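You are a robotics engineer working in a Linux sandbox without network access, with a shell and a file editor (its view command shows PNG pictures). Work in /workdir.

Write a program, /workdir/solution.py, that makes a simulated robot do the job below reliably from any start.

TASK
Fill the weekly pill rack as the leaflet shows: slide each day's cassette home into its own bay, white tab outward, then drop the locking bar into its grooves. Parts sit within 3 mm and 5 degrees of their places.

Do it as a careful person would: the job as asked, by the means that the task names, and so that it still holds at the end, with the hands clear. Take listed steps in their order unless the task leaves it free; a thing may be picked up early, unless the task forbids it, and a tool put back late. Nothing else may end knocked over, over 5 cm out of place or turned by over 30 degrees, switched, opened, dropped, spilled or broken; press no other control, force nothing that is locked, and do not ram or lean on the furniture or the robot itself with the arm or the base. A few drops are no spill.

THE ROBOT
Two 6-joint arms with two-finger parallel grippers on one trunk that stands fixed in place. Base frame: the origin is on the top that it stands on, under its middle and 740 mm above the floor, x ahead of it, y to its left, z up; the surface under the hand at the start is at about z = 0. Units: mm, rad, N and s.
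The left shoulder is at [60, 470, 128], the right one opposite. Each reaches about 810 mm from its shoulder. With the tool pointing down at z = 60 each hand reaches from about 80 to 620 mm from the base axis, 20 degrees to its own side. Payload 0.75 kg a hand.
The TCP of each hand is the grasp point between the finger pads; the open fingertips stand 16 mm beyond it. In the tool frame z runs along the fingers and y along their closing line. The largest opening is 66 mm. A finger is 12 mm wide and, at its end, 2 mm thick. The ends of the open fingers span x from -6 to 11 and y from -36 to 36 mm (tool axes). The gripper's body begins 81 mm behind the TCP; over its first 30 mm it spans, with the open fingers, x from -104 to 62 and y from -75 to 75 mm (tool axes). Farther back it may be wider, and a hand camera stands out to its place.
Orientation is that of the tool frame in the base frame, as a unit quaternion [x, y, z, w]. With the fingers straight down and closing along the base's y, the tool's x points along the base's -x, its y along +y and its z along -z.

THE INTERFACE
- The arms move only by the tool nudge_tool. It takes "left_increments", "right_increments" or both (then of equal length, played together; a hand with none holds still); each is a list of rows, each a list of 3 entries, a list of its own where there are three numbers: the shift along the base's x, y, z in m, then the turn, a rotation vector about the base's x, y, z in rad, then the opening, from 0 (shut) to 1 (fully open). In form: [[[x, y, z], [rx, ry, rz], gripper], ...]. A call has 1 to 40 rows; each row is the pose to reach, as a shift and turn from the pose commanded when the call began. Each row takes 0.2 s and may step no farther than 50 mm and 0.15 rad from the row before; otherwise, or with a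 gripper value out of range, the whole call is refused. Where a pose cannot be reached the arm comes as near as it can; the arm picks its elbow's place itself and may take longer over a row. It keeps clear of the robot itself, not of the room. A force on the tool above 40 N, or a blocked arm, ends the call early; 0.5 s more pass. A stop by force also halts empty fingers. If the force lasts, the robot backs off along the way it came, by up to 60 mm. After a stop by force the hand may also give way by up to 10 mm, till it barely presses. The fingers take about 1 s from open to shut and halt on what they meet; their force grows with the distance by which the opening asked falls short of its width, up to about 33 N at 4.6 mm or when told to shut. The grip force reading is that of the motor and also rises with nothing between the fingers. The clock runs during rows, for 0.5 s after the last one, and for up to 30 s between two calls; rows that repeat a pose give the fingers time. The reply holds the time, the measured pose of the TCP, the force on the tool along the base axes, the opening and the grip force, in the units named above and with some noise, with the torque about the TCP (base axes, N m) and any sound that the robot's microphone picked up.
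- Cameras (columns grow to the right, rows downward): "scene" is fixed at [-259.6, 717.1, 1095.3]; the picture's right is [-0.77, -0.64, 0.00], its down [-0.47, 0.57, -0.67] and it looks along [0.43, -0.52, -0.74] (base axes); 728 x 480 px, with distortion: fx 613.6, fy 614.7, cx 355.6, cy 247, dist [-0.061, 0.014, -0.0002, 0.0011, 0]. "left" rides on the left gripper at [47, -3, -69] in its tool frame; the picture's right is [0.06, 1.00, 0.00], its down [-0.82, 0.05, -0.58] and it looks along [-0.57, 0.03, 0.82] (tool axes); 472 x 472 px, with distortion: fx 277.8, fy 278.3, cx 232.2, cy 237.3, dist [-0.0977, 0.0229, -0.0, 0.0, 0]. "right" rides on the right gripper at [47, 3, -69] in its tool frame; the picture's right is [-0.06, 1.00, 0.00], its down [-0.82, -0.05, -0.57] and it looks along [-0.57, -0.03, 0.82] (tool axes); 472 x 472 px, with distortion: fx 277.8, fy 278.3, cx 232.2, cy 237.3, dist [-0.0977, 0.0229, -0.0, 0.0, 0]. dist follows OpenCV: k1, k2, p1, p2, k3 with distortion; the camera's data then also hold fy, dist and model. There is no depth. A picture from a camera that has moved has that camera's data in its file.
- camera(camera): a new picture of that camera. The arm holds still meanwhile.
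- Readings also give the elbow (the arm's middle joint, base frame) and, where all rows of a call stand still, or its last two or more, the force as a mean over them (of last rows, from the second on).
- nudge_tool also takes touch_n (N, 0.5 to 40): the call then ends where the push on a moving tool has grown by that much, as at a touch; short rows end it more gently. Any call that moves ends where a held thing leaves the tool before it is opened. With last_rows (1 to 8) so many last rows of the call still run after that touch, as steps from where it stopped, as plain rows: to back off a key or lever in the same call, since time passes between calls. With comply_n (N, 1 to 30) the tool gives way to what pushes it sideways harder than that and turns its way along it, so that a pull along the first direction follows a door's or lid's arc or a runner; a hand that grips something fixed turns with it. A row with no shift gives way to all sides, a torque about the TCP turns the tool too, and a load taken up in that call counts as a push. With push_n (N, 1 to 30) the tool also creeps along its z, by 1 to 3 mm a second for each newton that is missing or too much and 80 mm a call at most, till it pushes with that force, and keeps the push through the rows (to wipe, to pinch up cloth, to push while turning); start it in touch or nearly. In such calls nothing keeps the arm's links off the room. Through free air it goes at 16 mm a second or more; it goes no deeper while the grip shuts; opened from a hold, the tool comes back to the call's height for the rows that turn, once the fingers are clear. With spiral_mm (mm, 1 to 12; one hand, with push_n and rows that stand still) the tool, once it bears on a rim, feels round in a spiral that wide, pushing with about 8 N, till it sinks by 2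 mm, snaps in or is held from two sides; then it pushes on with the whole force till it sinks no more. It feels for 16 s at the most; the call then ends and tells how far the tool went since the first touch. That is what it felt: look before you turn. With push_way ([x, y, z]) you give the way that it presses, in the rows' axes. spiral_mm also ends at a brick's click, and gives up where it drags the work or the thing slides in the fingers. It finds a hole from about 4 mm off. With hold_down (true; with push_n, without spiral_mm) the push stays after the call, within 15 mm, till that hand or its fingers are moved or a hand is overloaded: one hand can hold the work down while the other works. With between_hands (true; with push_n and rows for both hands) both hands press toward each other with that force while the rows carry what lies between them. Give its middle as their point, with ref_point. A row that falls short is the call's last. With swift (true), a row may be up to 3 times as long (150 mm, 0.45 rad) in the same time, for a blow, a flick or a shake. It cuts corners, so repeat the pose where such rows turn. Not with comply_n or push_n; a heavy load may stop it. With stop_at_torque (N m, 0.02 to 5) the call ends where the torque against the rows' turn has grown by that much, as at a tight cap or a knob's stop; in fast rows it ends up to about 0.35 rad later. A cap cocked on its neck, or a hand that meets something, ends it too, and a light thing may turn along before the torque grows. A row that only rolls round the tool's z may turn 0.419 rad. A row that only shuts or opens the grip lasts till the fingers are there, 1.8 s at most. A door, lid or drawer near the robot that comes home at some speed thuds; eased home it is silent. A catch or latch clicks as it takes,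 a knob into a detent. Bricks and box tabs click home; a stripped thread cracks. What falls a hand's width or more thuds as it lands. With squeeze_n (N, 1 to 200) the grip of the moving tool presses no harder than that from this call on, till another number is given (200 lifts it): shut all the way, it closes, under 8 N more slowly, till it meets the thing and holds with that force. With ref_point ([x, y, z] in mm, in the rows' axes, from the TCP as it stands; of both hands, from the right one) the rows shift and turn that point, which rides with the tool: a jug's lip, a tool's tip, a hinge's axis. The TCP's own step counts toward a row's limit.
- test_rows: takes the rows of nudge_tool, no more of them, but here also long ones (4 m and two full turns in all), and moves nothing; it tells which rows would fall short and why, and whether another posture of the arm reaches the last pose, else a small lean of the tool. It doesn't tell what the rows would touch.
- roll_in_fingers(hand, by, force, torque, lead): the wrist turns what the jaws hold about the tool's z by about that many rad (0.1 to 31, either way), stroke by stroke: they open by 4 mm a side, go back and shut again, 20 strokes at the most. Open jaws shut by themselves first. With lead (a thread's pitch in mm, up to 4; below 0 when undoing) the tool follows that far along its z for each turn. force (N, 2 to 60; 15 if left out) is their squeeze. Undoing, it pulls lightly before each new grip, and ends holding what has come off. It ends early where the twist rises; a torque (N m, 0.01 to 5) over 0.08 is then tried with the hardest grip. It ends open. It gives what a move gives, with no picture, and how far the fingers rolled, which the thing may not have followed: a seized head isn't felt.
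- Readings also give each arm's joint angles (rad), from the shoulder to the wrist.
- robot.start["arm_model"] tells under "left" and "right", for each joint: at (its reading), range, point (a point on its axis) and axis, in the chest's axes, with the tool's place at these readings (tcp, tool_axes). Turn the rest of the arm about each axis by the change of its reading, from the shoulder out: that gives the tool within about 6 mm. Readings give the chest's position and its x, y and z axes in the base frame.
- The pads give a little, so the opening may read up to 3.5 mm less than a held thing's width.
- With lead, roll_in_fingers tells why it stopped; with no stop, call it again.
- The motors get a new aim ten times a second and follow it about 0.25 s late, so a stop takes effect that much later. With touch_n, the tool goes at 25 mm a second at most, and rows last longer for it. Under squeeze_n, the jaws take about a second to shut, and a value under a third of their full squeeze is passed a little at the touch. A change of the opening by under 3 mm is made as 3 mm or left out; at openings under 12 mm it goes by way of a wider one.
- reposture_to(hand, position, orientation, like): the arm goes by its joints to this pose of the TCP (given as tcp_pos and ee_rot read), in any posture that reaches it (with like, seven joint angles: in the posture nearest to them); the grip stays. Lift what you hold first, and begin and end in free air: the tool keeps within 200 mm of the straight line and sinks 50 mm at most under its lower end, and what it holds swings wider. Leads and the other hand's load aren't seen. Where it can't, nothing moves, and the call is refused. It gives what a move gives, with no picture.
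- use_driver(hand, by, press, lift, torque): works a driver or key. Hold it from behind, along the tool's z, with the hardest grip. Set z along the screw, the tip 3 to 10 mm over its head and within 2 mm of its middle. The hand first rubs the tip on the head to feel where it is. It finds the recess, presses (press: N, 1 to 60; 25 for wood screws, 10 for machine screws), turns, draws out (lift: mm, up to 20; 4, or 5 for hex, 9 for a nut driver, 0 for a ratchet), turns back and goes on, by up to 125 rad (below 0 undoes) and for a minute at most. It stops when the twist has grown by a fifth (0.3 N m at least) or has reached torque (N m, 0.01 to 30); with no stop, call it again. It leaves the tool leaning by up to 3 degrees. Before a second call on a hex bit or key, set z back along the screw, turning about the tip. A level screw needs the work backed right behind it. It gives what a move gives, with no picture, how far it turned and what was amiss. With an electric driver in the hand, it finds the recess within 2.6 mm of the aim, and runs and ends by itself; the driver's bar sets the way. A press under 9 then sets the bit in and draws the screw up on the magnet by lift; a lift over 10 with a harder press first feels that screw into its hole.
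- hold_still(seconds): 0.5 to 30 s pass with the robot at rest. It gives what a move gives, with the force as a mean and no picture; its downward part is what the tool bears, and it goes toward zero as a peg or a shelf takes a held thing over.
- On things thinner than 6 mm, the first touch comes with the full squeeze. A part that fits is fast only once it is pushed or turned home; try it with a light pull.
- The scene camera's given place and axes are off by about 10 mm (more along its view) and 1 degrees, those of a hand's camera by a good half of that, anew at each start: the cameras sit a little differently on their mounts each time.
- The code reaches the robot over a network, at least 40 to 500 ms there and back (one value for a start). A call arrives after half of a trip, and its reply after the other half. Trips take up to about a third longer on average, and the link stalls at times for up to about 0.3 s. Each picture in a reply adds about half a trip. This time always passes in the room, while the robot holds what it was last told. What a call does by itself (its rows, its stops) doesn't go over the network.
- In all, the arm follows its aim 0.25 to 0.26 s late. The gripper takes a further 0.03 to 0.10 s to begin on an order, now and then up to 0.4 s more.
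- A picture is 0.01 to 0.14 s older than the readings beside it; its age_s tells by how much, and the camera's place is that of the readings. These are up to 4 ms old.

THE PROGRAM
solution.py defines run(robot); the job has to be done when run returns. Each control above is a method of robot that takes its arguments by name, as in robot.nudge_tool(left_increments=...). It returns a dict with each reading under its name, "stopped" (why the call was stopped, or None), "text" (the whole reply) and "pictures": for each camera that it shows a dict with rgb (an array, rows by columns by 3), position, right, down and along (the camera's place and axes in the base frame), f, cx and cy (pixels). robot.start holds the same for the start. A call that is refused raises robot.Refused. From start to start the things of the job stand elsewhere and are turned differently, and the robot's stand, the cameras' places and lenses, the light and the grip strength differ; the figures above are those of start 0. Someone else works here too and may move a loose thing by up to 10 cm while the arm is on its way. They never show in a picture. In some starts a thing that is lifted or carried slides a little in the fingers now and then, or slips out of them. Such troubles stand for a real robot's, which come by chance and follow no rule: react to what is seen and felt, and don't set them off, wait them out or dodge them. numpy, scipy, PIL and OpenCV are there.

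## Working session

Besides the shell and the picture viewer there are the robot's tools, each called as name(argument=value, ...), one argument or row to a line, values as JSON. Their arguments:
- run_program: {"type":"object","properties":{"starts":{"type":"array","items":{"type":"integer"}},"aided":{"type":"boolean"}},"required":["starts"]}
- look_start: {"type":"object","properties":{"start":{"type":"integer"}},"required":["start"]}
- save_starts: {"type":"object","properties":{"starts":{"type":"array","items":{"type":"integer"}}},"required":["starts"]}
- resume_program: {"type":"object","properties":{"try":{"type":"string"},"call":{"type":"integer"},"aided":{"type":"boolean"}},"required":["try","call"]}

Start 0 reads:
t: 0.0
left_tcp_pos: [296.8, 361.3, 288.3]
left_ee_rot: [0.0, 1.0, 0.004, -0.009]
left_ft_force: [-0.5, 0.3, -0.2]
left_wrist_torque: [0.0, 0.04, -0.01]
left_grip_width: 65.9
left_gripper_force: 0.0
left_joint angles: [0.431, -0.295, 0.0, 1.679, 0.0, 1.778, 0.431]
left_elbow: [32.0, 483.1, 432.1]
right_tcp_pos: [285.7, -25.0, 214.8]
right_ee_rot: [-0.006, 1.0, -0.01, -0.006]
right_ft_force: [0.5, 1.4, 0.2]
right_wrist_torque: [-0.01, 0.01, 0.04]
right_grip_width: 65.9
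right_gripper_force: 0.0
right_joint angles: [1.1, 0.565, 0.0, 0.787, 0.002, 1.815, 1.091]
right_elbow: [155.9, -282.0, 349.0]
chest position: [-0.1, 0.0, 127.8]
chest axes: [[1.0, 0.0004, 0.0], [-0.0004, 1.0, 0.0], [0.0, 0.0, 1.0]]
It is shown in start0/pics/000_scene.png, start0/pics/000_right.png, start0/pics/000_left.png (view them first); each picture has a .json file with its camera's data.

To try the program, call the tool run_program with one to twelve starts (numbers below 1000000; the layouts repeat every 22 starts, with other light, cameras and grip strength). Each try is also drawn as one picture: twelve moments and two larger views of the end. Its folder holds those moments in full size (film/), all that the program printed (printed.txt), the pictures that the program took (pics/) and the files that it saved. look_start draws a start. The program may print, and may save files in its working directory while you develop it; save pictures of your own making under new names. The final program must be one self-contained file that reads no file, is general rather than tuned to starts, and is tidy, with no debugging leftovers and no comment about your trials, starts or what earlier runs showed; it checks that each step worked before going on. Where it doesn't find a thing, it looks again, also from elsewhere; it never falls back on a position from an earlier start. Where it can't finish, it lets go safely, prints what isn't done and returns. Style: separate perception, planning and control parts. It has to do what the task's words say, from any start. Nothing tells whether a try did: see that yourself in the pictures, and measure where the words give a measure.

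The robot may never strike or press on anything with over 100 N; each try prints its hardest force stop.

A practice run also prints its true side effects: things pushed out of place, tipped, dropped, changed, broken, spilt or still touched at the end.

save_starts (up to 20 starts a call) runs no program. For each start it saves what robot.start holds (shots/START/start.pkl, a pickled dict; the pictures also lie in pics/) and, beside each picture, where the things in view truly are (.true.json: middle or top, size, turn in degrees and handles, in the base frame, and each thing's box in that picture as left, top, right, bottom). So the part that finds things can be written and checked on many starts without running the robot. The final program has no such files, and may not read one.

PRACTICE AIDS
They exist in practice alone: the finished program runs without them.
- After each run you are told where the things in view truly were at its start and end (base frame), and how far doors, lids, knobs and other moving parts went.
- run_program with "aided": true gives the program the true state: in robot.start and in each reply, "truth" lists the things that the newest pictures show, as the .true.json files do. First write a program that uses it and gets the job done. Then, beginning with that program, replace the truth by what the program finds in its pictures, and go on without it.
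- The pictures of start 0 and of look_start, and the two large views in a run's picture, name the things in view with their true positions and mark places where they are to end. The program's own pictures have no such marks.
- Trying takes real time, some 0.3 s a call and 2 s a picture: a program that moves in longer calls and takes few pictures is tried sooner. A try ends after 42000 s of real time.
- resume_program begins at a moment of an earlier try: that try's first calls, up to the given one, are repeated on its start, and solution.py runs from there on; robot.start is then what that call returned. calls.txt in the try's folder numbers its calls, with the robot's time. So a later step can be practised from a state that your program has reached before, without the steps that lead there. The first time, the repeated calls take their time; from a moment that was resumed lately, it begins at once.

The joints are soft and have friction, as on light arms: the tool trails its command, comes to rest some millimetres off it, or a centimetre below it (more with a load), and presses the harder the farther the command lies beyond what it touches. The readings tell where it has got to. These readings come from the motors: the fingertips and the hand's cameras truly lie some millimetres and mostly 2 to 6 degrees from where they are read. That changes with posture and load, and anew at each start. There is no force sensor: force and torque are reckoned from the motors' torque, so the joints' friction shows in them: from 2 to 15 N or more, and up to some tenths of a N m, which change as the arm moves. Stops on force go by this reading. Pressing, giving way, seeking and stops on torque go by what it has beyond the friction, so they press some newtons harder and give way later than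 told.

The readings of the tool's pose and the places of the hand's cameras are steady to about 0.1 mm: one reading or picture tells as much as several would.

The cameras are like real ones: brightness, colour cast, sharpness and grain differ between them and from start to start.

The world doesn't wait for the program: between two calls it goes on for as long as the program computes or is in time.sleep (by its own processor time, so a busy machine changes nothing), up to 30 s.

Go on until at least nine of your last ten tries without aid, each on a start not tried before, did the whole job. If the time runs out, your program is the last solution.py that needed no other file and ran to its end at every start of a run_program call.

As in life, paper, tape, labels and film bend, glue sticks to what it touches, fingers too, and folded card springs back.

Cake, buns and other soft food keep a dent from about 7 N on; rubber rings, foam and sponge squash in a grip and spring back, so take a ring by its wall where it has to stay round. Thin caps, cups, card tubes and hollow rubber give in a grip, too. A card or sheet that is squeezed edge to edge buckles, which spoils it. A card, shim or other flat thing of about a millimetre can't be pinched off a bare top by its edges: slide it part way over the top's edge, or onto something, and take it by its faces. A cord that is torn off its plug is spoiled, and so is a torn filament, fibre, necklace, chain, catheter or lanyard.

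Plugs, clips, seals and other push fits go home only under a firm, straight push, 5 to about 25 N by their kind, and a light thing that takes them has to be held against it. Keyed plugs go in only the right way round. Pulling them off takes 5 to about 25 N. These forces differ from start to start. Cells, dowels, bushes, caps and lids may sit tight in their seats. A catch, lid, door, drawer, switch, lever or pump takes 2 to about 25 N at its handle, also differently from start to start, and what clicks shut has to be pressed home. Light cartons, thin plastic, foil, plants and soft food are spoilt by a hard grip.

```bash
cd /workdir; ls -laR . | head -50; for f in start0/pics/*.json; do echo $f; cat $f; echo; done
```

```text
.:
total 16
drwxr-xr-x  4 agent agent 4096 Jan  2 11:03 .
drwxr-xr-x 22 root  root  4096 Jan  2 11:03 ..
drwxr-xr-x  2 agent agent 4096 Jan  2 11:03 pics
drwxr-xr-x  3 agent agent 4096 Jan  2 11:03 start0

./pics:
total 8
drwxr-xr-x 2 agent agent 4096 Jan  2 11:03 .
drwxr-xr-x 4 agent agent 4096 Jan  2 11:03 ..

./start0:
total 12
drwxr-xr-x 3 agent agent 4096 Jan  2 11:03 .
drwxr-xr-x 4 agent agent 4096 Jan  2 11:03 ..
drwxr-xr-x 2 agent agent 4096 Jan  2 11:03 pics

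./start0/pics:
total 1108
drwxr-xr-x 2 agent agent   4096 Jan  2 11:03 .
drwxr-xr-x 3 agent agent   4096 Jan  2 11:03 ..
-rw-r--r-- 1 agent agent    265 Jan  1  1970 000_left.json
-rw-r--r-- 1 agent agent 258829 Jan  1  1970 000_left.png
-rw-r--r-- 1 agent agent    268 Jan  1  1970 000_right.json
-rw-r--r-- 1 agent agent 309321 Jan  1  1970 000_right.png
-rw-r--r-- 1 agent agent    274 Jan  1  1970 000_scene.json
-rw-r--r-- 1 agent agent 538896 Jan  1  1970 000_scene.png
start0/pics/000_left.json
{"position": [250.3, 358.9, 357.9], "right": [-0.0609, 0.9981, 0.01], "down": [0.826, 0.0448, 0.5619], "along": [0.5604, 0.0425, -0.8271], "f": 277.8, "cx": 232.2, "cy": 237.3, "fy": 278.3, "dist": [-0.0977, 0.0229, -0.0, 0.0, 0], "model": "radial", "age_s": 0.025}
start0/pics/000_right.json
{"position": [238.2, -22.8, 282.7], "right": [0.0488, 0.9985, -0.0218], "down": [0.8237, -0.0279, 0.5664], "along": [0.565, -0.0456, -0.8239], "f": 277.8, "cx": 232.2, "cy": 237.3, "fy": 278.3, "dist": [-0.0977, 0.0229, -0.0, 0.0, 0], "model": "radial", "age_s": 0.03}
start0/pics/000_scene.json
{"position": [-259.6, 717.1, 1095.3], "right": [-0.7682, -0.6402, 0.0], "down": [-0.474, 0.5688, -0.6721], "along": [0.4303, -0.5164, -0.7404], "f": 613.6, "cx": 355.6, "cy": 247.0, "fy": 614.7, "dist": [-0.061, 0.014, -0.0002, 0.0011, 0], "model": "radial", "age_s": 0.037}
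```

View /workdir/start0/pics/000_scene.png

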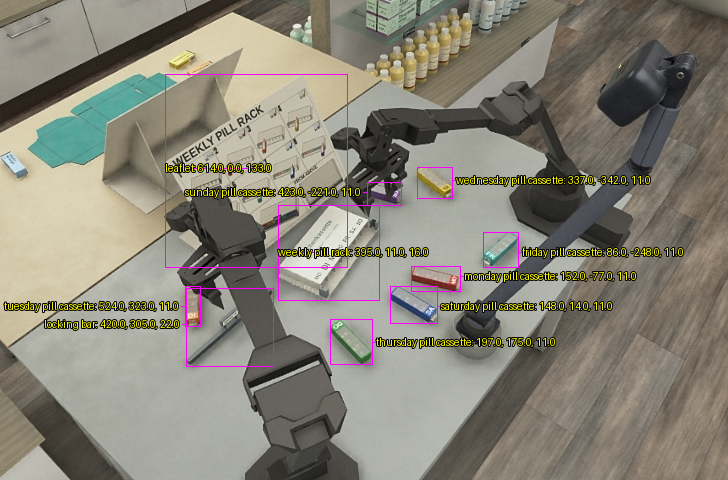

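View /workdir/start0/pics/000_right.png

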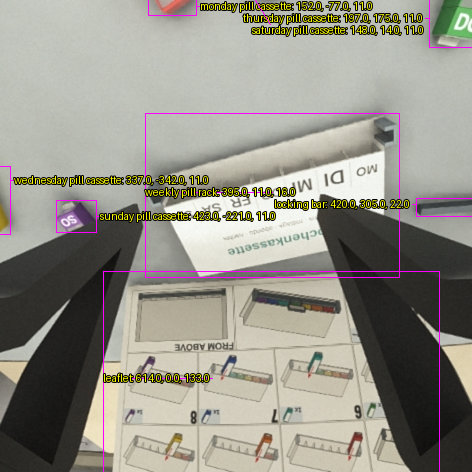

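View /workdir/start0/pics/000_left.png

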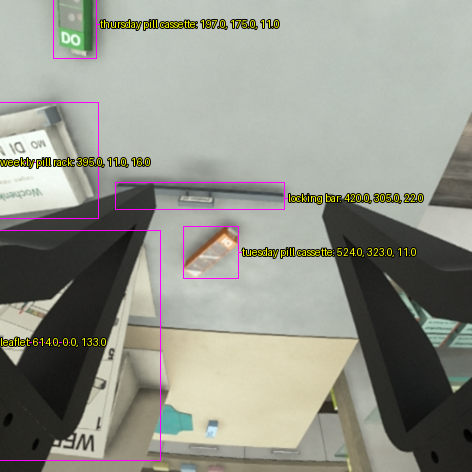

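save_starts(
  starts=[0,1,2,3,4,5,6,7,8,9,10,11,12,13,14,15,16,17,18,19],
)

```text
shots/0: start.pkl, pics/000_scene.true.json, pics/000_right.true.json, pics/000_left.true.json
shots/1: start.pkl, pics/000_scene.true.json, pics/000_right.true.json, pics/000_left.true.json
shots/2: start.pkl, pics/000_scene.true.json, pics/000_right.true.json, pics/000_left.true.json
shots/3: start.pkl, pics/000_scene.true.json, pics/000_right.true.json, pics/000_left.true.json
shots/4: start.pkl, pics/000_scene.true.json, pics/000_right.true.json, pics/000_left.true.json
shots/5: start.pkl, pics/000_scene.true.json, pics/000_right.true.json, pics/000_left.true.json
shots/6: start.pkl, pics/000_scene.true.json, pics/000_right.true.json, pics/000_left.true.json
shots/7: start.pkl, pics/000_scene.true.json, pics/000_right.true.json, pics/000_left.true.json
shots/8: start.pkl, pics/000_scene.true.json, pics/000_right.true.json, pics/000_left.true.json
shots/9: start.pkl, pics/000_scene.true.json, pics/000_right.true.json, pics/000_left.true.json
shots/10: start.pkl, pics/000_scene.true.json, pics/000_right.true.json, pics/000_left.true.json
shots/11: start.pkl, pics/000_scene.true.json, pics/000_right.true.json, pics/000_left.true.json
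shots/12: start.pkl, pics/000_scene.true.json, pics/000_right.true.json, pics/000_left.true.json
shots/13: start.pkl, pics/000_scene.true.json, pics/000_right.true.json, pics/000_left.true.json
shots/14: start.pkl, pics/000_scene.true.json, pics/000_right.true.json, pics/000_left.true.json
shots/15: start.pkl, pics/000_scene.true.json, pics/000_right.true.json, pics/000_left.true.json
shots/16: start.pkl, pics/000_scene.true.json, pics/000_right.true.json, pics/000_left.true.json
shots/17: start.pkl, pics/000_scene.true.json, pics/000_right.true.json, pics/000_left.true.json
shots/18: start.pkl, pics/000_scene.true.json, pics/000_right.true.json, pics/000_left.true.json
shots/19: start.pkl, pics/000_scene.true.json, pics/000_right.true.json, pics/000_left.true.json
```

```bash
cd /workdir; ls -R shots | head -40; ls pics | head; nproc; free -g; python -c "import cv2,sys,scipy,numpy; print(cv2.__version__, sys.version, scipy.__version__, numpy.__version__)"; pip list 2>/dev/null | head -50
```

```text
shots:
0
1
10
11
12
13
14
15
16
17
18
19
2
3
4
5
6
7
8
9

shots/0:
pics
start.pkl

shots/0/pics:
000_left.json
000_left.png
000_left.true.json
000_right.json
000_right.png
000_right.true.json
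000_scene.json
000_scene.png
000_scene.true.json

shots/1:
pics
start.pkl
2
               total        used        free      shared  buff/cache   available
Mem:               3           0           3           0           0           3
Swap:              0           0           0
4.12.0 3.13.15 (main, Aug  5 2026, 12:25:43) [GCC 15.3.0] 1.16.1 2.3.5
```

```bash
cd /workdir; cat shots/0/pics/000_scene.true.json; echo; python -c "
import pickle,pprint
s=pickle.load(open('shots/0/start.pkl','rb'))
for k,v in s.items():
    if k=='pictures':
        for c,p in v.items(): print(c,{a:(b if a!='rgb' else b.shape) for a,b in p.items()})
    else: print(k,repr(v))
"
```

```text
{"time_s": 0.0, "things": [{"name": "weekly pill rack", "centre": [395.0, 11.0, 16.0], "size": [249.0, 132.0, 32.0], "yaw": -79.0, "tilt": 0, "foot_top_z": [0.0, 32.0], "box": [278, 205, 379, 300]}, {"name": "monday pill cassette", "centre": [152.0, -77.0, 11.0], "size": [28.0, 110.0, 22.0], "yaw": -69.0, "tilt": 0, "foot_top_z": [0.0, 22.0], "box": [411, 266, 460, 291]}, {"name": "tuesday pill cassette", "centre": [524.0, 323.0, 11.0], "size": [28.0, 110.0, 22.0], "yaw": -130.0, "tilt": 0, "foot_top_z": [0.0, 22.0], "box": [185, 286, 200, 326]}, {"name": "wednesday pill cassette", "centre": [337.0, -342.0, 11.0], "size": [28.0, 110.0, 22.0], "yaw": -101.0, "tilt": 0, "foot_top_z": [0.0, 22.0], "box": [417, 167, 452, 198]}, {"name": "thursday pill cassette", "centre": [197.0, 175.0, 11.0], "size": [28.0, 110.0, 22.0], "yaw": 79.0, "tilt": 0, "foot_top_z": [0.0, 22.0], "box": [330, 319, 372, 364]}, {"name": "friday pill cassette", "centre": [86.0, -248.0, 11.0], "size": [28.0, 110.0, 22.0], "yaw": 175.0, "tilt": 0, "foot_top_z": [0.0, 22.0], "box": [483, 232, 518, 267]}, {"name": "saturday pill cassette",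 "centre": [148.0, 14.0, 11.0], "size": [28.0, 110.0, 22.0], "yaw": -88.0, "tilt": 0, "foot_top_z": [0.0, 22.0], "box": [390, 286, 437, 323]}, {"name": "sunday pill cassette", "centre": [423.0, -221.0, 11.0], "size": [28.0, 110.0, 22.0], "yaw": -74.0, "tilt": 0, "foot_top_z": [0.0, 22.0], "box": [367, 182, 401, 205]}, {"name": "locking bar", "centre": [420.0, 305.0, 22.0], "size": [242.0, 10.0, 44.0], "yaw": -90.0, "tilt": 0, "foot_top_z": [0.0, 44.0], "box": [186, 288, 273, 366]}, {"name": "leaflet", "centre": [614.0, 0.0, 133.0], "size": [420.0, 193.0, 265.0], "yaw": -90.0, "tilt": 0, "foot_top_z": [0.0, 265.0], "box": [165, 74, 347, 267]}]}
stopped None
text 't: 0.0\nleft_tcp_pos: [296.8, 361.3, 288.3]\nleft_ee_rot: [0.0, 1.0, 0.004, -0.009]\nleft_ft_force: [-0.5, 0.3, -0.2]\nleft_wrist_torque: [0.0, 0.04, -0.01]\nleft_grip_width: 65.9\nleft_gripper_force: 0.0\nleft_joint angles: [0.431, -0.295, 0.0, 1.679, 0.0, 1.778, 0.431]\nleft_elbow: [32.0, 483.1, 432.1]\nright_tcp_pos: [285.7, -25.0, 214.8]\nright_ee_rot: [-0.006, 1.0, -0.01, -0.006]\nright_ft_force: [0.5, 1.4, 0.2]\nright_wrist_torque: [-0.01, 0.01, 0.04]\nright_grip_width: 65.9\nright_gripper_force: 0.0\nright_joint angles: [1.1, 0.565, 0.0, 0.787, 0.002, 1.815, 1.091]\nright_elbow: [155.9, -282.0, 349.0]\nchest position: [-0.1, 0.0, 127.8]\nchest axes: [[1.0, 0.0004, 0.0], [-0.0004, 1.0, 0.0], [0.0, 0.0, 1.0]]'
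t 0.0
left_tcp_pos [296.8, 361.3, 288.3]
left_ee_rot [0.0, 1.0, 0.004, -0.009]
left_ft_force [-0.5, 0.3, -0.2]
left_wrist_torque [0.0, 0.04, -0.01]
left_grip_width 65.9
left_gripper_force 0.0
left_joint angles [0.431, -0.295, 0.0, 1.679, 0.0, 1.778, 0.431]
left_elbow [32.0, 483.1, 432.1]
right_tcp_pos [285.7, -25.0, 214.8]
right_ee_rot [-0.006, 1.0, -0.01, -0.006]
right_ft_force [0.5, 1.4, 0.2]
right_wrist_torque [-0.01, 0.01, 0.04]
right_grip_width 65.9
right_gripper_force 0.0
right_joint angles [1.1, 0.565, 0.0, 0.787, 0.002, 1.815, 1.091]
right_elbow [155.9, -282.0, 349.0]
chest position [-0.1, 0.0, 127.8]
chest axes [[1.0, 0.0004, 0.0], [-0.0004, 1.0, 0.0], [0.0, 0.0, 1.0]]
scene {'position': array([-259.6,  717.1, 1095.3]), 'right': array([-0.7682, -0.6402,  0.    ]), 'down': array([-0.474 ,  0.5688, -0.6721]), 'along': array([ 0.4303, -0.5164, -0.7404]), 'f': 613.6, 'cx': 355.6, 'cy': 247.0, 'fy': 614.7, 'dist': array([-0.061 ,  0.014 , -0.0002,  0.0011,  0.    ]), 'model': 'radial', 'age_s': 0.037, 'rgb': (480, 728, 3)}
right {'position': array([238.2, -22.8, 282.7]), 'right': array([ 0.0488,  0.9985, -0.0218]), 'down': array([ 0.8237, -0.0279,  0.5664]), 'along': array([ 0.565 , -0.0456, -0.8239]), 'f': 277.8, 'cx': 232.2, 'cy': 237.3, 'fy': 278.3, 'dist': array([-0.0977,  0.0229, -0.    ,  0.    ,  0.    ]), 'model': 'radial', 'age_s': 0.03, 'rgb': (472, 472, 3)}
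left {'position': array([250.3, 358.9, 357.9]), 'right': array([-0.0609,  0.9981,  0.01  ]), 'down': array([0.826 , 0.0448, 0.5619]), 'along': array([ 0.5604,  0.0425, -0.8271]), 'f': 277.8, 'cx': 232.2, 'cy': 237.3, 'fy': 278.3, 'dist': array([-0.0977,  0.0229, -0.    ,  0.    ,  0.    ]), 'model': 'radial', 'age_s': 0.025, 'rgb': (472, 472, 3)}
arm_model {'left': {'at': [0.4311, -0.29514, 0.0, 1.67901, -0.00035, 1.77779, 0.4304], 'range': [[-3.05433, 3.05433], [-1.81514, 1.22173], [0.0, 0.0], [0.03491, 3.10669], [-3.05433, 3.05433], [-1.8326, 2.19911], [-3.05433, 3.05433]], 'point': [[60.0, 470.0, -48.0], [60.0, 470.0, 0.0], [60.0, 470.0, 0.0], [32.5, 482.6, 304.4], [211.0, 400.5, 341.6], [300.3, 359.5, 360.1], [298.4, 360.4, 255.4]], 'axis': [[0.0, 0.0, -1.0], [0.4178, 0.9085, 0.0], [0.0, 0.0, 0.0], [0.4178, 0.9085, 0.0], [-0.8927, 0.4105, -0.1858], [0.4178, 0.9086, 0.0004], [0.0181, -0.0087, 0.9998]], 'slides': [False, False, False, False, False, False, False], 'tcp': [296.8, 361.2, 160.4], 'tool_axes': [[-0.9999, -0.0003, 0.0173], [-0.0001, 1.0, 0.0087], [-0.0173, 0.0087, -0.9998]]}, 'right': {'at': [1.10043, 0.56531, 0.0, 0.78662, 0.00227, 1.81497, 1.09013], 'range': [[-3.05433, 3.05433], [-1.81514, 1.22173], [0.0, 0.0], [0.03491, 3.10669], [-3.05433, 3.05433], [-1.8326, 2.19911], [-3.05433, 3.05433]], 'point': [[60.0, -470.0, -48.0], [60.0, -470.0, 0.0], [60.0, -470.0, 0.0], [155.6, -281.9, 221.5], [244.1, -107.9, 264.9], [288.4, -20.9, 286.6], [287.0, -23.2, 181.9]], 'axis': [[0.0, 0.0, 1.0], [-0.8914, 0.4532, 0.0], [0.0, 0.0, 0.0], [-0.8914, 0.4532, 0.0], [0.4424, 0.8701, 0.2172], [-0.8916, 0.4528, 0.0022], [-0.0134, -0.0215, -0.9997]], 'slides': [False, False, False, False, False, False, False], 'tcp': [285.8, -25.2, 86.9], 'tool_axes': [[-0.9999, -0.0098, 0.0128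], [-0.0101, 0.9997, -0.0214], [-0.0126, -0.0215, -0.9997]]}}
```

```bash
cd /workdir; mkdir -p v; python -c "
import cv2,numpy as np
for k in range(0,20,4):
    ims=[cv2.imread(f'shots/{i}/pics/000_scene.png') for i in range(k,k+4)]
    cv2.imwrite(f'v/sc{k}.png',np.vstack([np.hstack(ims[:2]),np.hstack(ims[2:])]))
"
```

```text
(no output)
```

View /workdir/v/sc0.png

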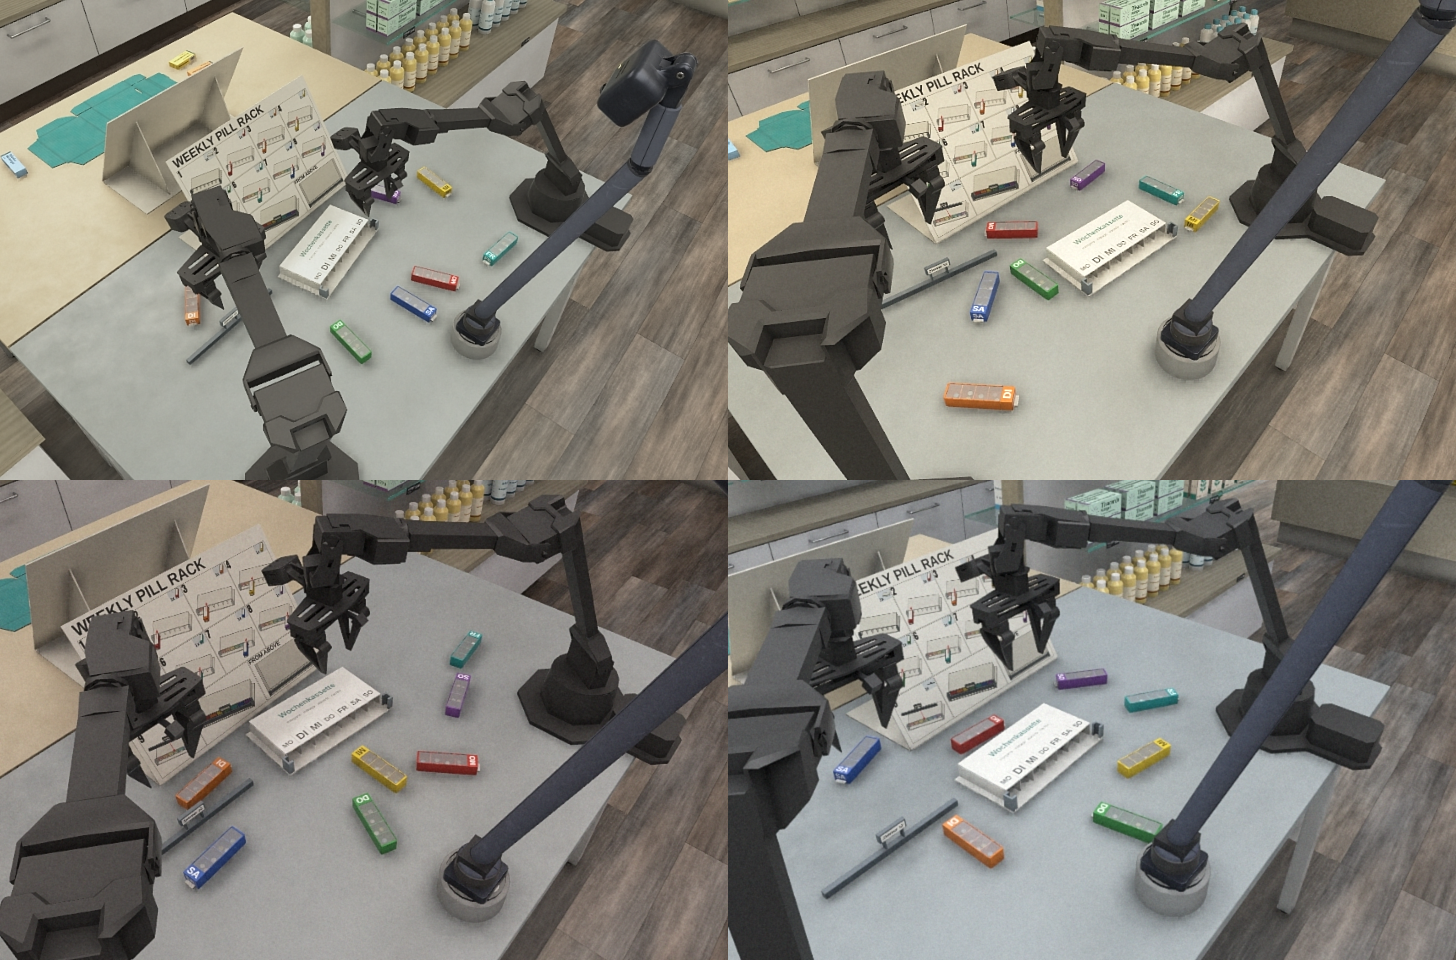

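```bash
cd /workdir; python -c "
import json,glob,pickle
import numpy as np
for i in range(20):
    d={}
    for c in ['scene','left','right']:
        for t in json.load(open(f'shots/{i}/pics/000_{c}.true.json'))['things']: d[t['name']]=t
    s=pickle.load(open(f'shots/{i}/start.pkl','rb'))
    print(i,'cam',s['pictures']['scene']['position'],s['pictures']['scene']['rgb'].shape,round(s['pictures']['scene']['f']),s['left_tcp_pos'],s['right_tcp_pos'],s['chest position'])
    print('   ',' | '.join(f\"{n.split()[0][:3]} {t['centre'][0]:.0f},{t['centre'][1]:.0f},{t['yaw']:.0f}\" for n,t in d.items()))
    print('   ',[ (n[:6],t['size']) for n,t in d.items() if n[:3] in ('wee','mon','loc','lea')])
"
```

```text
0 cam [-259.6  717.1 1095.3] (480, 728, 3) 614 [296.8, 361.3, 288.3] [285.7, -25.0, 214.8] [-0.1, 0.0, 127.8]
    wee 395,11,-79 | mon 152,-77,-69 | tue 524,323,-130 | wed 337,-342,-101 | thu 197,175,79 | fri 86,-248,175 | sat 148,14,-88 | sun 423,-221,-74 | loc 420,305,-90 | lea 614,0,-90
    [('weekly', [249.0, 132.0, 32.0]), ('monday', [28.0, 110.0, 22.0]), ('lockin', [242.0, 10.0, 44.0]), ('leafle', [420.0, 193.0, 265.0])]
1 cam [-222.3  510.4  703.1] (480, 728, 3) 534 [333.0, 253.2, 249.5] [345.6, -61.3, 216.3] [0.2, 0.0, 128.0]
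    wee 255,-124,-96 | mon 444,-27,132 | tue 185,275,-53 | wed 173,-328,-177 | thu 309,44,88 | fri 288,-345,-90 | sat 340,134,-145 | sun 456,-282,-175 | loc 446,155,-102 | lea 624,-116,-92
    [('weekly', [249.0, 132.0, 32.0]), ('monday', [28.0, 110.0, 22.0]), ('lockin', [242.0, 10.0, 44.0]), ('leafle', [420.0, 193.0, 265.0])]
2 cam [-163.8  452.6  787. ] (480, 728, 3) 614 [358.2, 215.1, 217.4] [338.3, -92.3, 217.2] [0.2, -0.0, 128.0]
    wee 405,-122,-98 | mon 161,-181,-56 | tue 452,117,5 | wed 249,-94,86 | thu 184,-2,65 | fri 310,-474,9 | sat 327,206,-176 | sun 246,-343,21 | loc 402,183,-92 | lea 608,-41,-90
    [('weekly', [249.0, 132.0, 32.0]), ('monday', [28.0, 110.0, 22.0]), ('lockin', [242.0, 10.0, 44.0]), ('leafle', [420.0, 193.0, 265.0])]
3 cam [-244.1  515.3  668. ] (480, 728, 3) 614 [366.6, 200.6, 217.0] [341.3, -83.0, 215.1] [-0.1, -0.1, 128.0]
    wee 338,-90,-88 | mon 455,-75,-4 | tue 271,117,88 | wed 181,-208,-11 | thu 116,-56,101 | fri 271,-369,-33 | sat 562,113,-157 | sun 430,-339,143 | loc 356,192,-90 | lea 623,-176,-88
    [('weekly', [249.0, 132.0, 32.0]), ('monday', [28.0, 110.0, 22.0]), ('lockin', [242.0, 10.0, 44.0]), ('leafle', [420.0, 193.0, 265.0])]
4 cam [ -61.3 -700.3  688.9] (480, 728, 3) 514 [279.4, 218.2, 305.3] [348.9, -42.0, 215.8] [0.0, 0.1, 128.0]
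    wee 219,-108,169 | mon 152,-341,-89 | tue 172,237,-20 | wed 328,-246,-79 | thu 521,166,80 | fri 303,-392,81 | sat 290,59,167 | sun 463,-185,-165 | loc 381,192,-80 | lea 622,-110,-89
    [('weekly', [249.0, 132.0, 32.0]), ('monday', [28.0, 110.0, 22.0]), ('lockin', [242.0, 10.0, 44.0]), ('leafle', [420.0, 193.0, 265.0])]
5 cam [ -572.3 -1137.7  1238.5] (480, 728, 3) 614 [311.0, 280.7, 332.4] [284.6, -38.4, 259.4] [-0.0, 0.0, 127.9]
    wee 284,-60,174 | mon 233,-398,-100 | tue 179,262,110 | wed 438,-449,76 | thu 262,73,-92 | fri 311,-263,-131 | sat 248,160,93 | sun 559,-332,-58 | loc 358,158,-91 | lea 565,-29,-99
    [('weekly', [249.0, 132.0, 32.0]), ('monday', [28.0, 110.0, 22.0]), ('lockin', [242.0, 10.0, 44.0]), ('leafle', [420.0, 193.0, 265.0])]
6 cam [ -22.4  550.8 1160.7] (480, 728, 3) 614 [335.1, 110.6, 259.0] [320.7, -144.8, 217.5] [-0.1, -0.0, 127.9]
    wee 397,-191,-80 | mon 292,-533,124 | tue 292,47,31 | wed 177,-301,88 | thu 157,-93,84 | fri 231,-425,-94 | sat 165,131,-59 | sun 371,-420,38 | loc 433,94,-74 | lea 617,-69,-94
    [('weekly', [249.0, 132.0, 32.0]), ('monday', [28.0, 110.0, 22.0]), ('lockin', [242.0, 10.0, 44.0]), ('leafle', [420.0, 193.0, 265.0])]
7 cam [-311.1  448.6  774.3] (480, 728, 3) 614 [364.2, 204.8, 216.2] [340.9, -82.9, 215.2] [0.2, -0.1, 127.9]
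    wee 409,-102,-98 | mon 463,-385,168 | tue 324,232,-38 | wed 225,-225,158 | thu 142,-95,124 | fri 372,-331,155 | sat 247,44,-119 | sun 236,-510,-116 | loc 486,208,-81 | lea 619,-158,-92
    [('weekly', [249.0, 132.0, 32.0]), ('monday', [28.0, 110.0, 22.0]), ('lockin', [242.0, 10.0, 44.0]), ('leafle', [420.0, 193.0, 265.0])]
8 cam [-304.6 -728.1 1078. ] (480, 728, 3) 614 [355.0, 220.2, 217.9] [336.9, -100.4, 241.3] [0.2, -0.1, 127.9]
    wee 403,-122,-90 | mon 239,-89,89 | tue 228,257,42 | wed 243,-210,-7 | thu 532,163,4 | fri 284,-361,32 | sat 155,-6,67 | sun 379,-378,14 | loc 345,202,-67 | lea 609,-178,-89
    [('weekly', [249.0, 132.0, 32.0]), ('monday', [28.0, 110.0, 22.0]), ('lockin', [242.0, 10.0, 44.0]), ('leafle', [420.0, 193.0, 265.0])]
9 cam [-301.8  432.2  740.5] (480, 728, 3) 614 [293.9, 198.0, 271.4] [347.9, -50.5, 216.3] [0.0, -0.0, 127.9]
    wee 343,-141,179 | mon 402,-397,-104 | tue 314,255,-81 | wed 360,-565,8 | thu 309,25,155 | fri 198,-400,-149 | sat 167,153,53 | sun 325,-320,92 | loc 447,194,-67 | lea 597,-158,-86
    [('weekly', [249.0, 132.0, 32.0]), ('monday', [28.0, 110.0, 22.0]), ('lockin', [242.0, 10.0, 44.0]), ('leafle', [420.0, 193.0, 265.0])]
10 cam [-455.7 -940.8 1506. ] (480, 728, 3) 614 [293.2, 198.9, 279.1] [346.1, -58.4, 216.0] [0.1, -0.1, 128.1]
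    wee 284,-86,142 | mon 229,-382,-81 | tue 269,123,144 | wed 191,-299,56 | thu 445,173,-120 | fri 227,-522,-125 | sat 106,138,-92 | sun 373,-396,-45 | loc 350,189,-92 | lea 576,-145,-91
    [('weekly', [249.0, 132.0, 32.0]), ('monday', [28.0, 110.0, 22.0]), ('lockin', [242.0, 10.0, 44.0]), ('leafle', [420.0, 193.0, 265.0])]
11 cam [ -324.9 -1052.2  1465.3] (480, 728, 3) 614 [308.6, 173.7, 286.2] [341.5, -82.0, 216.6] [0.0, -0.0, 128.0]
    wee 295,-144,-163 | mon 114,-327,-100 | tue 234,277,52 | wed 277,-310,87 | thu 213,78,17 | fri 486,-433,132 | sat 327,79,-146 | sun 397,-344,4 | loc 406,106,-84 | lea 577,-11,-92
    [('weekly', [249.0, 132.0, 32.0]), ('monday', [28.0, 110.0, 22.0]), ('lockin', [242.0, 10.0, 44.0]), ('leafle', [420.0, 193.0, 265.0])]
12 cam [ -693.4 -1552.2  1577.3] (480, 728, 3) 614 [302.8, 183.9, 292.8] [332.1, -115.9, 238.3] [0.1, 0.0, 127.8]
    wee 383,-153,-89 | mon 83,-294,-93 | tue 107,109,-157 | wed 234,-152,69 | thu 194,-33,28 | fri 397,-486,-92 | sat 426,149,169 | sun 427,-408,-112 | loc 317,198,-94 | lea 596,-93,-96
    [('weekly', [249.0, 132.0, 32.0]), ('monday', [28.0, 110.0, 22.0]), ('lockin', [242.0, 10.0, 44.0]), ('leafle', [420.0, 193.0, 265.0])]
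13 cam [-373.9  414.   687.9] (480, 728, 3) 614 [317.3, 274.1, 313.1] [286.0, -20.8, 215.9] [0.1, -0.1, 127.9]
    wee 279,-45,134 | mon 284,-321,112 | tue 187,243,-10 | wed 167,-233,-103 | thu 563,242,-12 | fri 354,-482,162 | sat 311,201,-79 | sun 466,-385,-113 | loc 414,274,-90 | lea 565,-60,-82
    [('weekly', [249.0, 132.0, 32.0]), ('monday', [28.0, 110.0, 22.0]), ('lockin', [242.0, 10.0, 44.0]), ('leafle', [420.0, 193.0, 265.0])]
14 cam [-385.4 -838.2 1539.6] (480, 728, 3) 614 [298.8, 190.0, 291.7] [272.7, -91.7, 269.0] [-0.2, -0.2, 128.0]
    wee 410,-99,-93 | mon 351,-456,-144 | tue 197,9,-165 | wed 238,-301,76 | thu 296,-3,-5 | fri 189,-126,39 | sat 207,214,-49 | sun 456,-306,118 | loc 388,227,-110 | lea 616,-1,-93
    [('weekly', [249.0, 132.0, 32.0]), ('monday', [28.0, 110.0, 22.0]), ('lockin', [242.0, 10.0, 44.0]), ('leafle', [420.0, 193.0, 265.0])]
15 cam [ -82.3  -29.8 1082.2] (480, 728, 3) 471 [291.4, 201.5, 286.0] [328.0, -127.8, 252.4] [-0.0, -0.0, 128.1]
    wee 366,-175,90 | mon 292,-403,-108 | tue 510,231,-38 | wed 161,-160,-103 | thu 177,41,54 | fri 250,-512,-53 | sat 131,169,-51 | sun 435,-407,-171 | loc 390,145,-82 | lea 613,-82,-90
    [('weekly', [249.0, 132.0, 32.0]), ('monday', [28.0, 110.0, 22.0]), ('lockin', [242.0, 10.0, 44.0]), ('leafle', [420.0, 193.0, 265.0])]
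16 cam [-168.3  549.5  748.1] (480, 728, 3) 550 [412.2, 279.3, 216.3] [335.1, -105.8, 244.5] [0.1, 0.1, 128.0]
    wee 387,-81,-87 | mon 208,-235,-49 | tue 109,189,-168 | wed 425,-258,-96 | thu 183,-96,95 | fri 490,-93,2 | sat 213,98,41 | sun 361,-353,95 | loc 442,204,-93 | lea 628,-87,-89
    [('weekly', [249.0, 132.0, 32.0]), ('monday', [28.0, 110.0, 22.0]), ('lockin', [242.0, 10.0, 44.0]), ('leafle', [420.0, 193.0, 265.0])]
17 cam [-356.4 -862.2  934.7] (480, 728, 3) 614 [270.3, 230.1, 306.3] [348.4, -47.1, 214.5] [0.1, 0.0, 127.7]
    wee 373,-89,-88 | mon 179,-284,-82 | tue 215,-31,-46 | wed 231,-178,149 | thu 203,254,120 | fri 222,-454,-114 | sat 556,212,-155 | sun 346,-287,-59 | loc 351,223,-102 | lea 615,-114,-92
    [('weekly', [249.0, 132.0, 32.0]), ('monday', [28.0, 110.0, 22.0]), ('lockin', [242.0, 10.0, 44.0]), ('leafle', [420.0, 193.0, 265.0])]
18 cam [-117.1  512.8  860.8] (480, 728, 3) 614 [355.1, 320.6, 256.0] [285.7, -21.5, 235.9] [0.2, -0.0, 127.9]
    wee 382,-30,-92 | mon 196,-73,79 | tue 225,25,2 | wed 233,-189,62 | thu 183,157,-83 | fri 248,-343,-105 | sat 313,247,129 | sun 422,-410,-21 | loc 424,256,-95 | lea 621,-93,-88
    [('weekly', [249.0, 132.0, 32.0]), ('monday', [28.0, 110.0, 22.0]), ('lockin', [242.0, 10.0, 44.0]), ('leafle', [420.0, 193.0, 265.0])]
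19 cam [ -697.1 -1705.4  1289.4] (480, 728, 3) 614 [306.8, 175.7, 253.8] [341.4, -83.8, 215.7] [-0.1, 0.2, 128.1]
    wee 391,-87,-93 | mon 257,-178,174 | tue 229,217,-120 | wed 279,-324,59 | thu 135,-175,-6 | fri 216,-476,-121 | sat 158,69,129 | sun 400,-336,132 | loc 372,220,-71 | lea 615,-98,-91
    [('weekly', [249.0, 132.0, 32.0]), ('monday', [28.0, 110.0, 22.0]), ('lockin', [242.0, 10.0, 44.0]), ('leafle', [420.0, 193.0, 265.0])]
```

View /workdir/v/sc4.png

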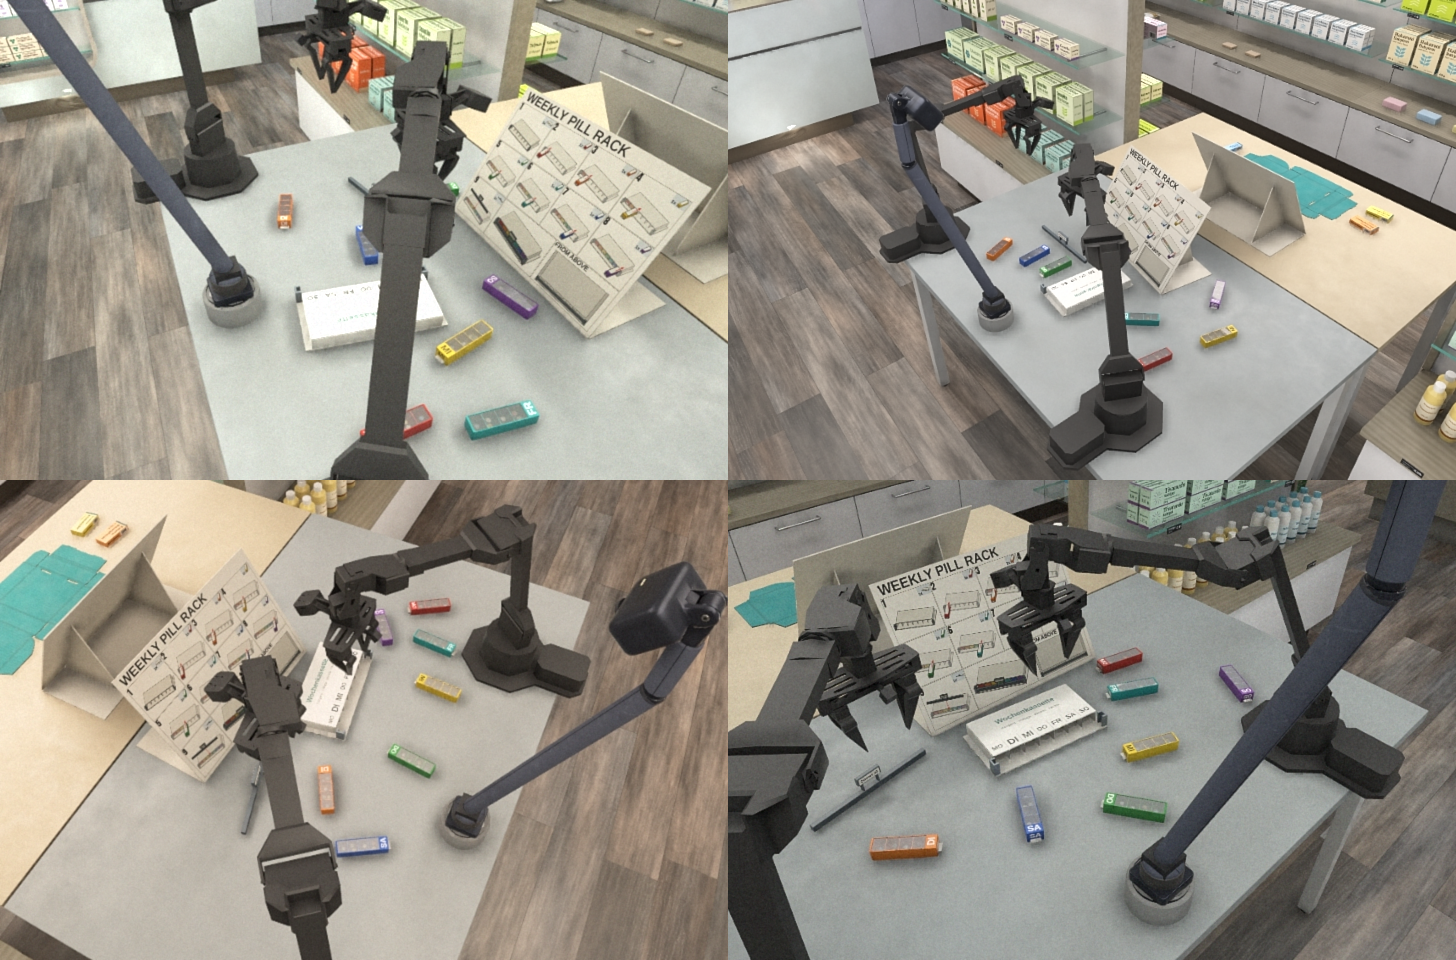

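View /workdir/v/sc8.png

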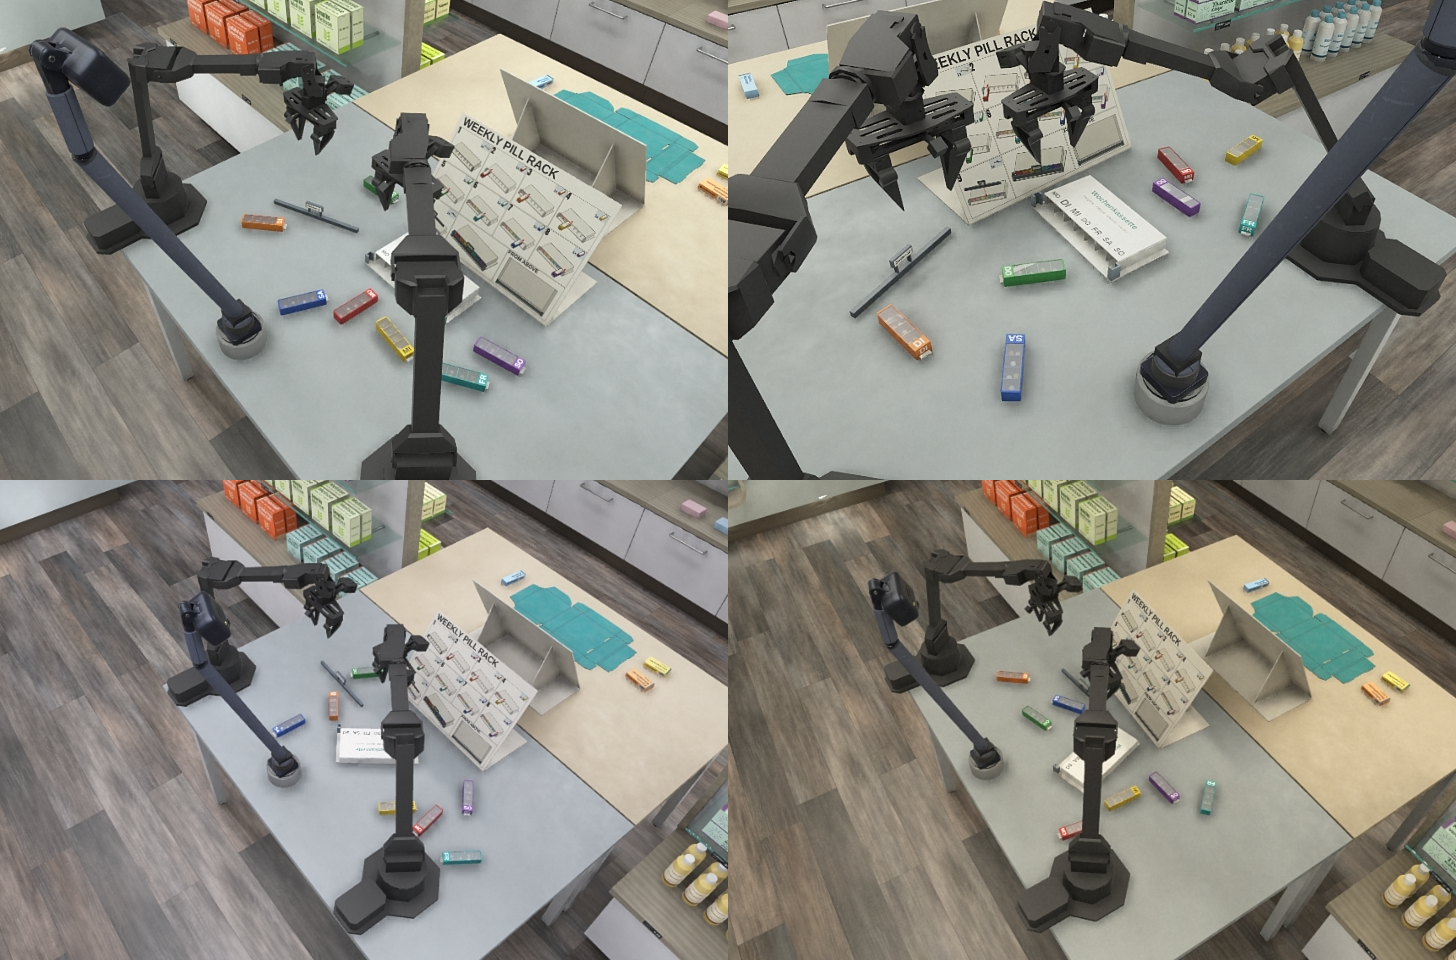

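save_starts(
  starts=[20,21,22,23,24,25,26,27,28,29,30,31,32,33,34,35,36,37],
)

```text
shots/20: start.pkl, pics/000_scene.true.json, pics/000_right.true.json, pics/000_left.true.json
shots/21: start.pkl, pics/000_scene.true.json, pics/000_right.true.json, pics/000_left.true.json
shots/22: start.pkl, pics/000_scene.true.json, pics/000_right.true.json, pics/000_left.true.json
shots/23: start.pkl, pics/000_scene.true.json, pics/000_right.true.json, pics/000_left.true.json
shots/24: start.pkl, pics/000_scene.true.json, pics/000_right.true.json, pics/000_left.true.json
shots/25: start.pkl, pics/000_scene.true.json, pics/000_right.true.json, pics/000_left.true.json
shots/26: start.pkl, pics/000_scene.true.json, pics/000_right.true.json, pics/000_left.true.json
shots/27: start.pkl, pics/000_scene.true.json, pics/000_right.true.json, pics/000_left.true.json
shots/28: start.pkl, pics/000_scene.true.json, pics/000_right.true.json, pics/000_left.true.json
shots/29: start.pkl, pics/000_scene.true.json, pics/000_right.true.json, pics/000_left.true.json
shots/30: start.pkl, pics/000_scene.true.json, pics/000_right.true.json, pics/000_left.true.json
shots/31: start.pkl, pics/000_scene.true.json, pics/000_right.true.json, pics/000_left.true.json
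shots/32: start.pkl, pics/000_scene.true.json, pics/000_right.true.json, pics/000_left.true.json
shots/33: start.pkl, pics/000_scene.true.json, pics/000_right.true.json, pics/000_left.true.json
shots/34: start.pkl, pics/000_scene.true.json, pics/000_right.true.json, pics/000_left.true.json
shots/35: start.pkl, pics/000_scene.true.json, pics/000_right.true.json, pics/000_left.true.json
shots/36: start.pkl, pics/000_scene.true.json, pics/000_right.true.json, pics/000_left.true.json
shots/37: start.pkl, pics/000_scene.true.json, pics/000_right.true.json, pics/000_left.true.json
```

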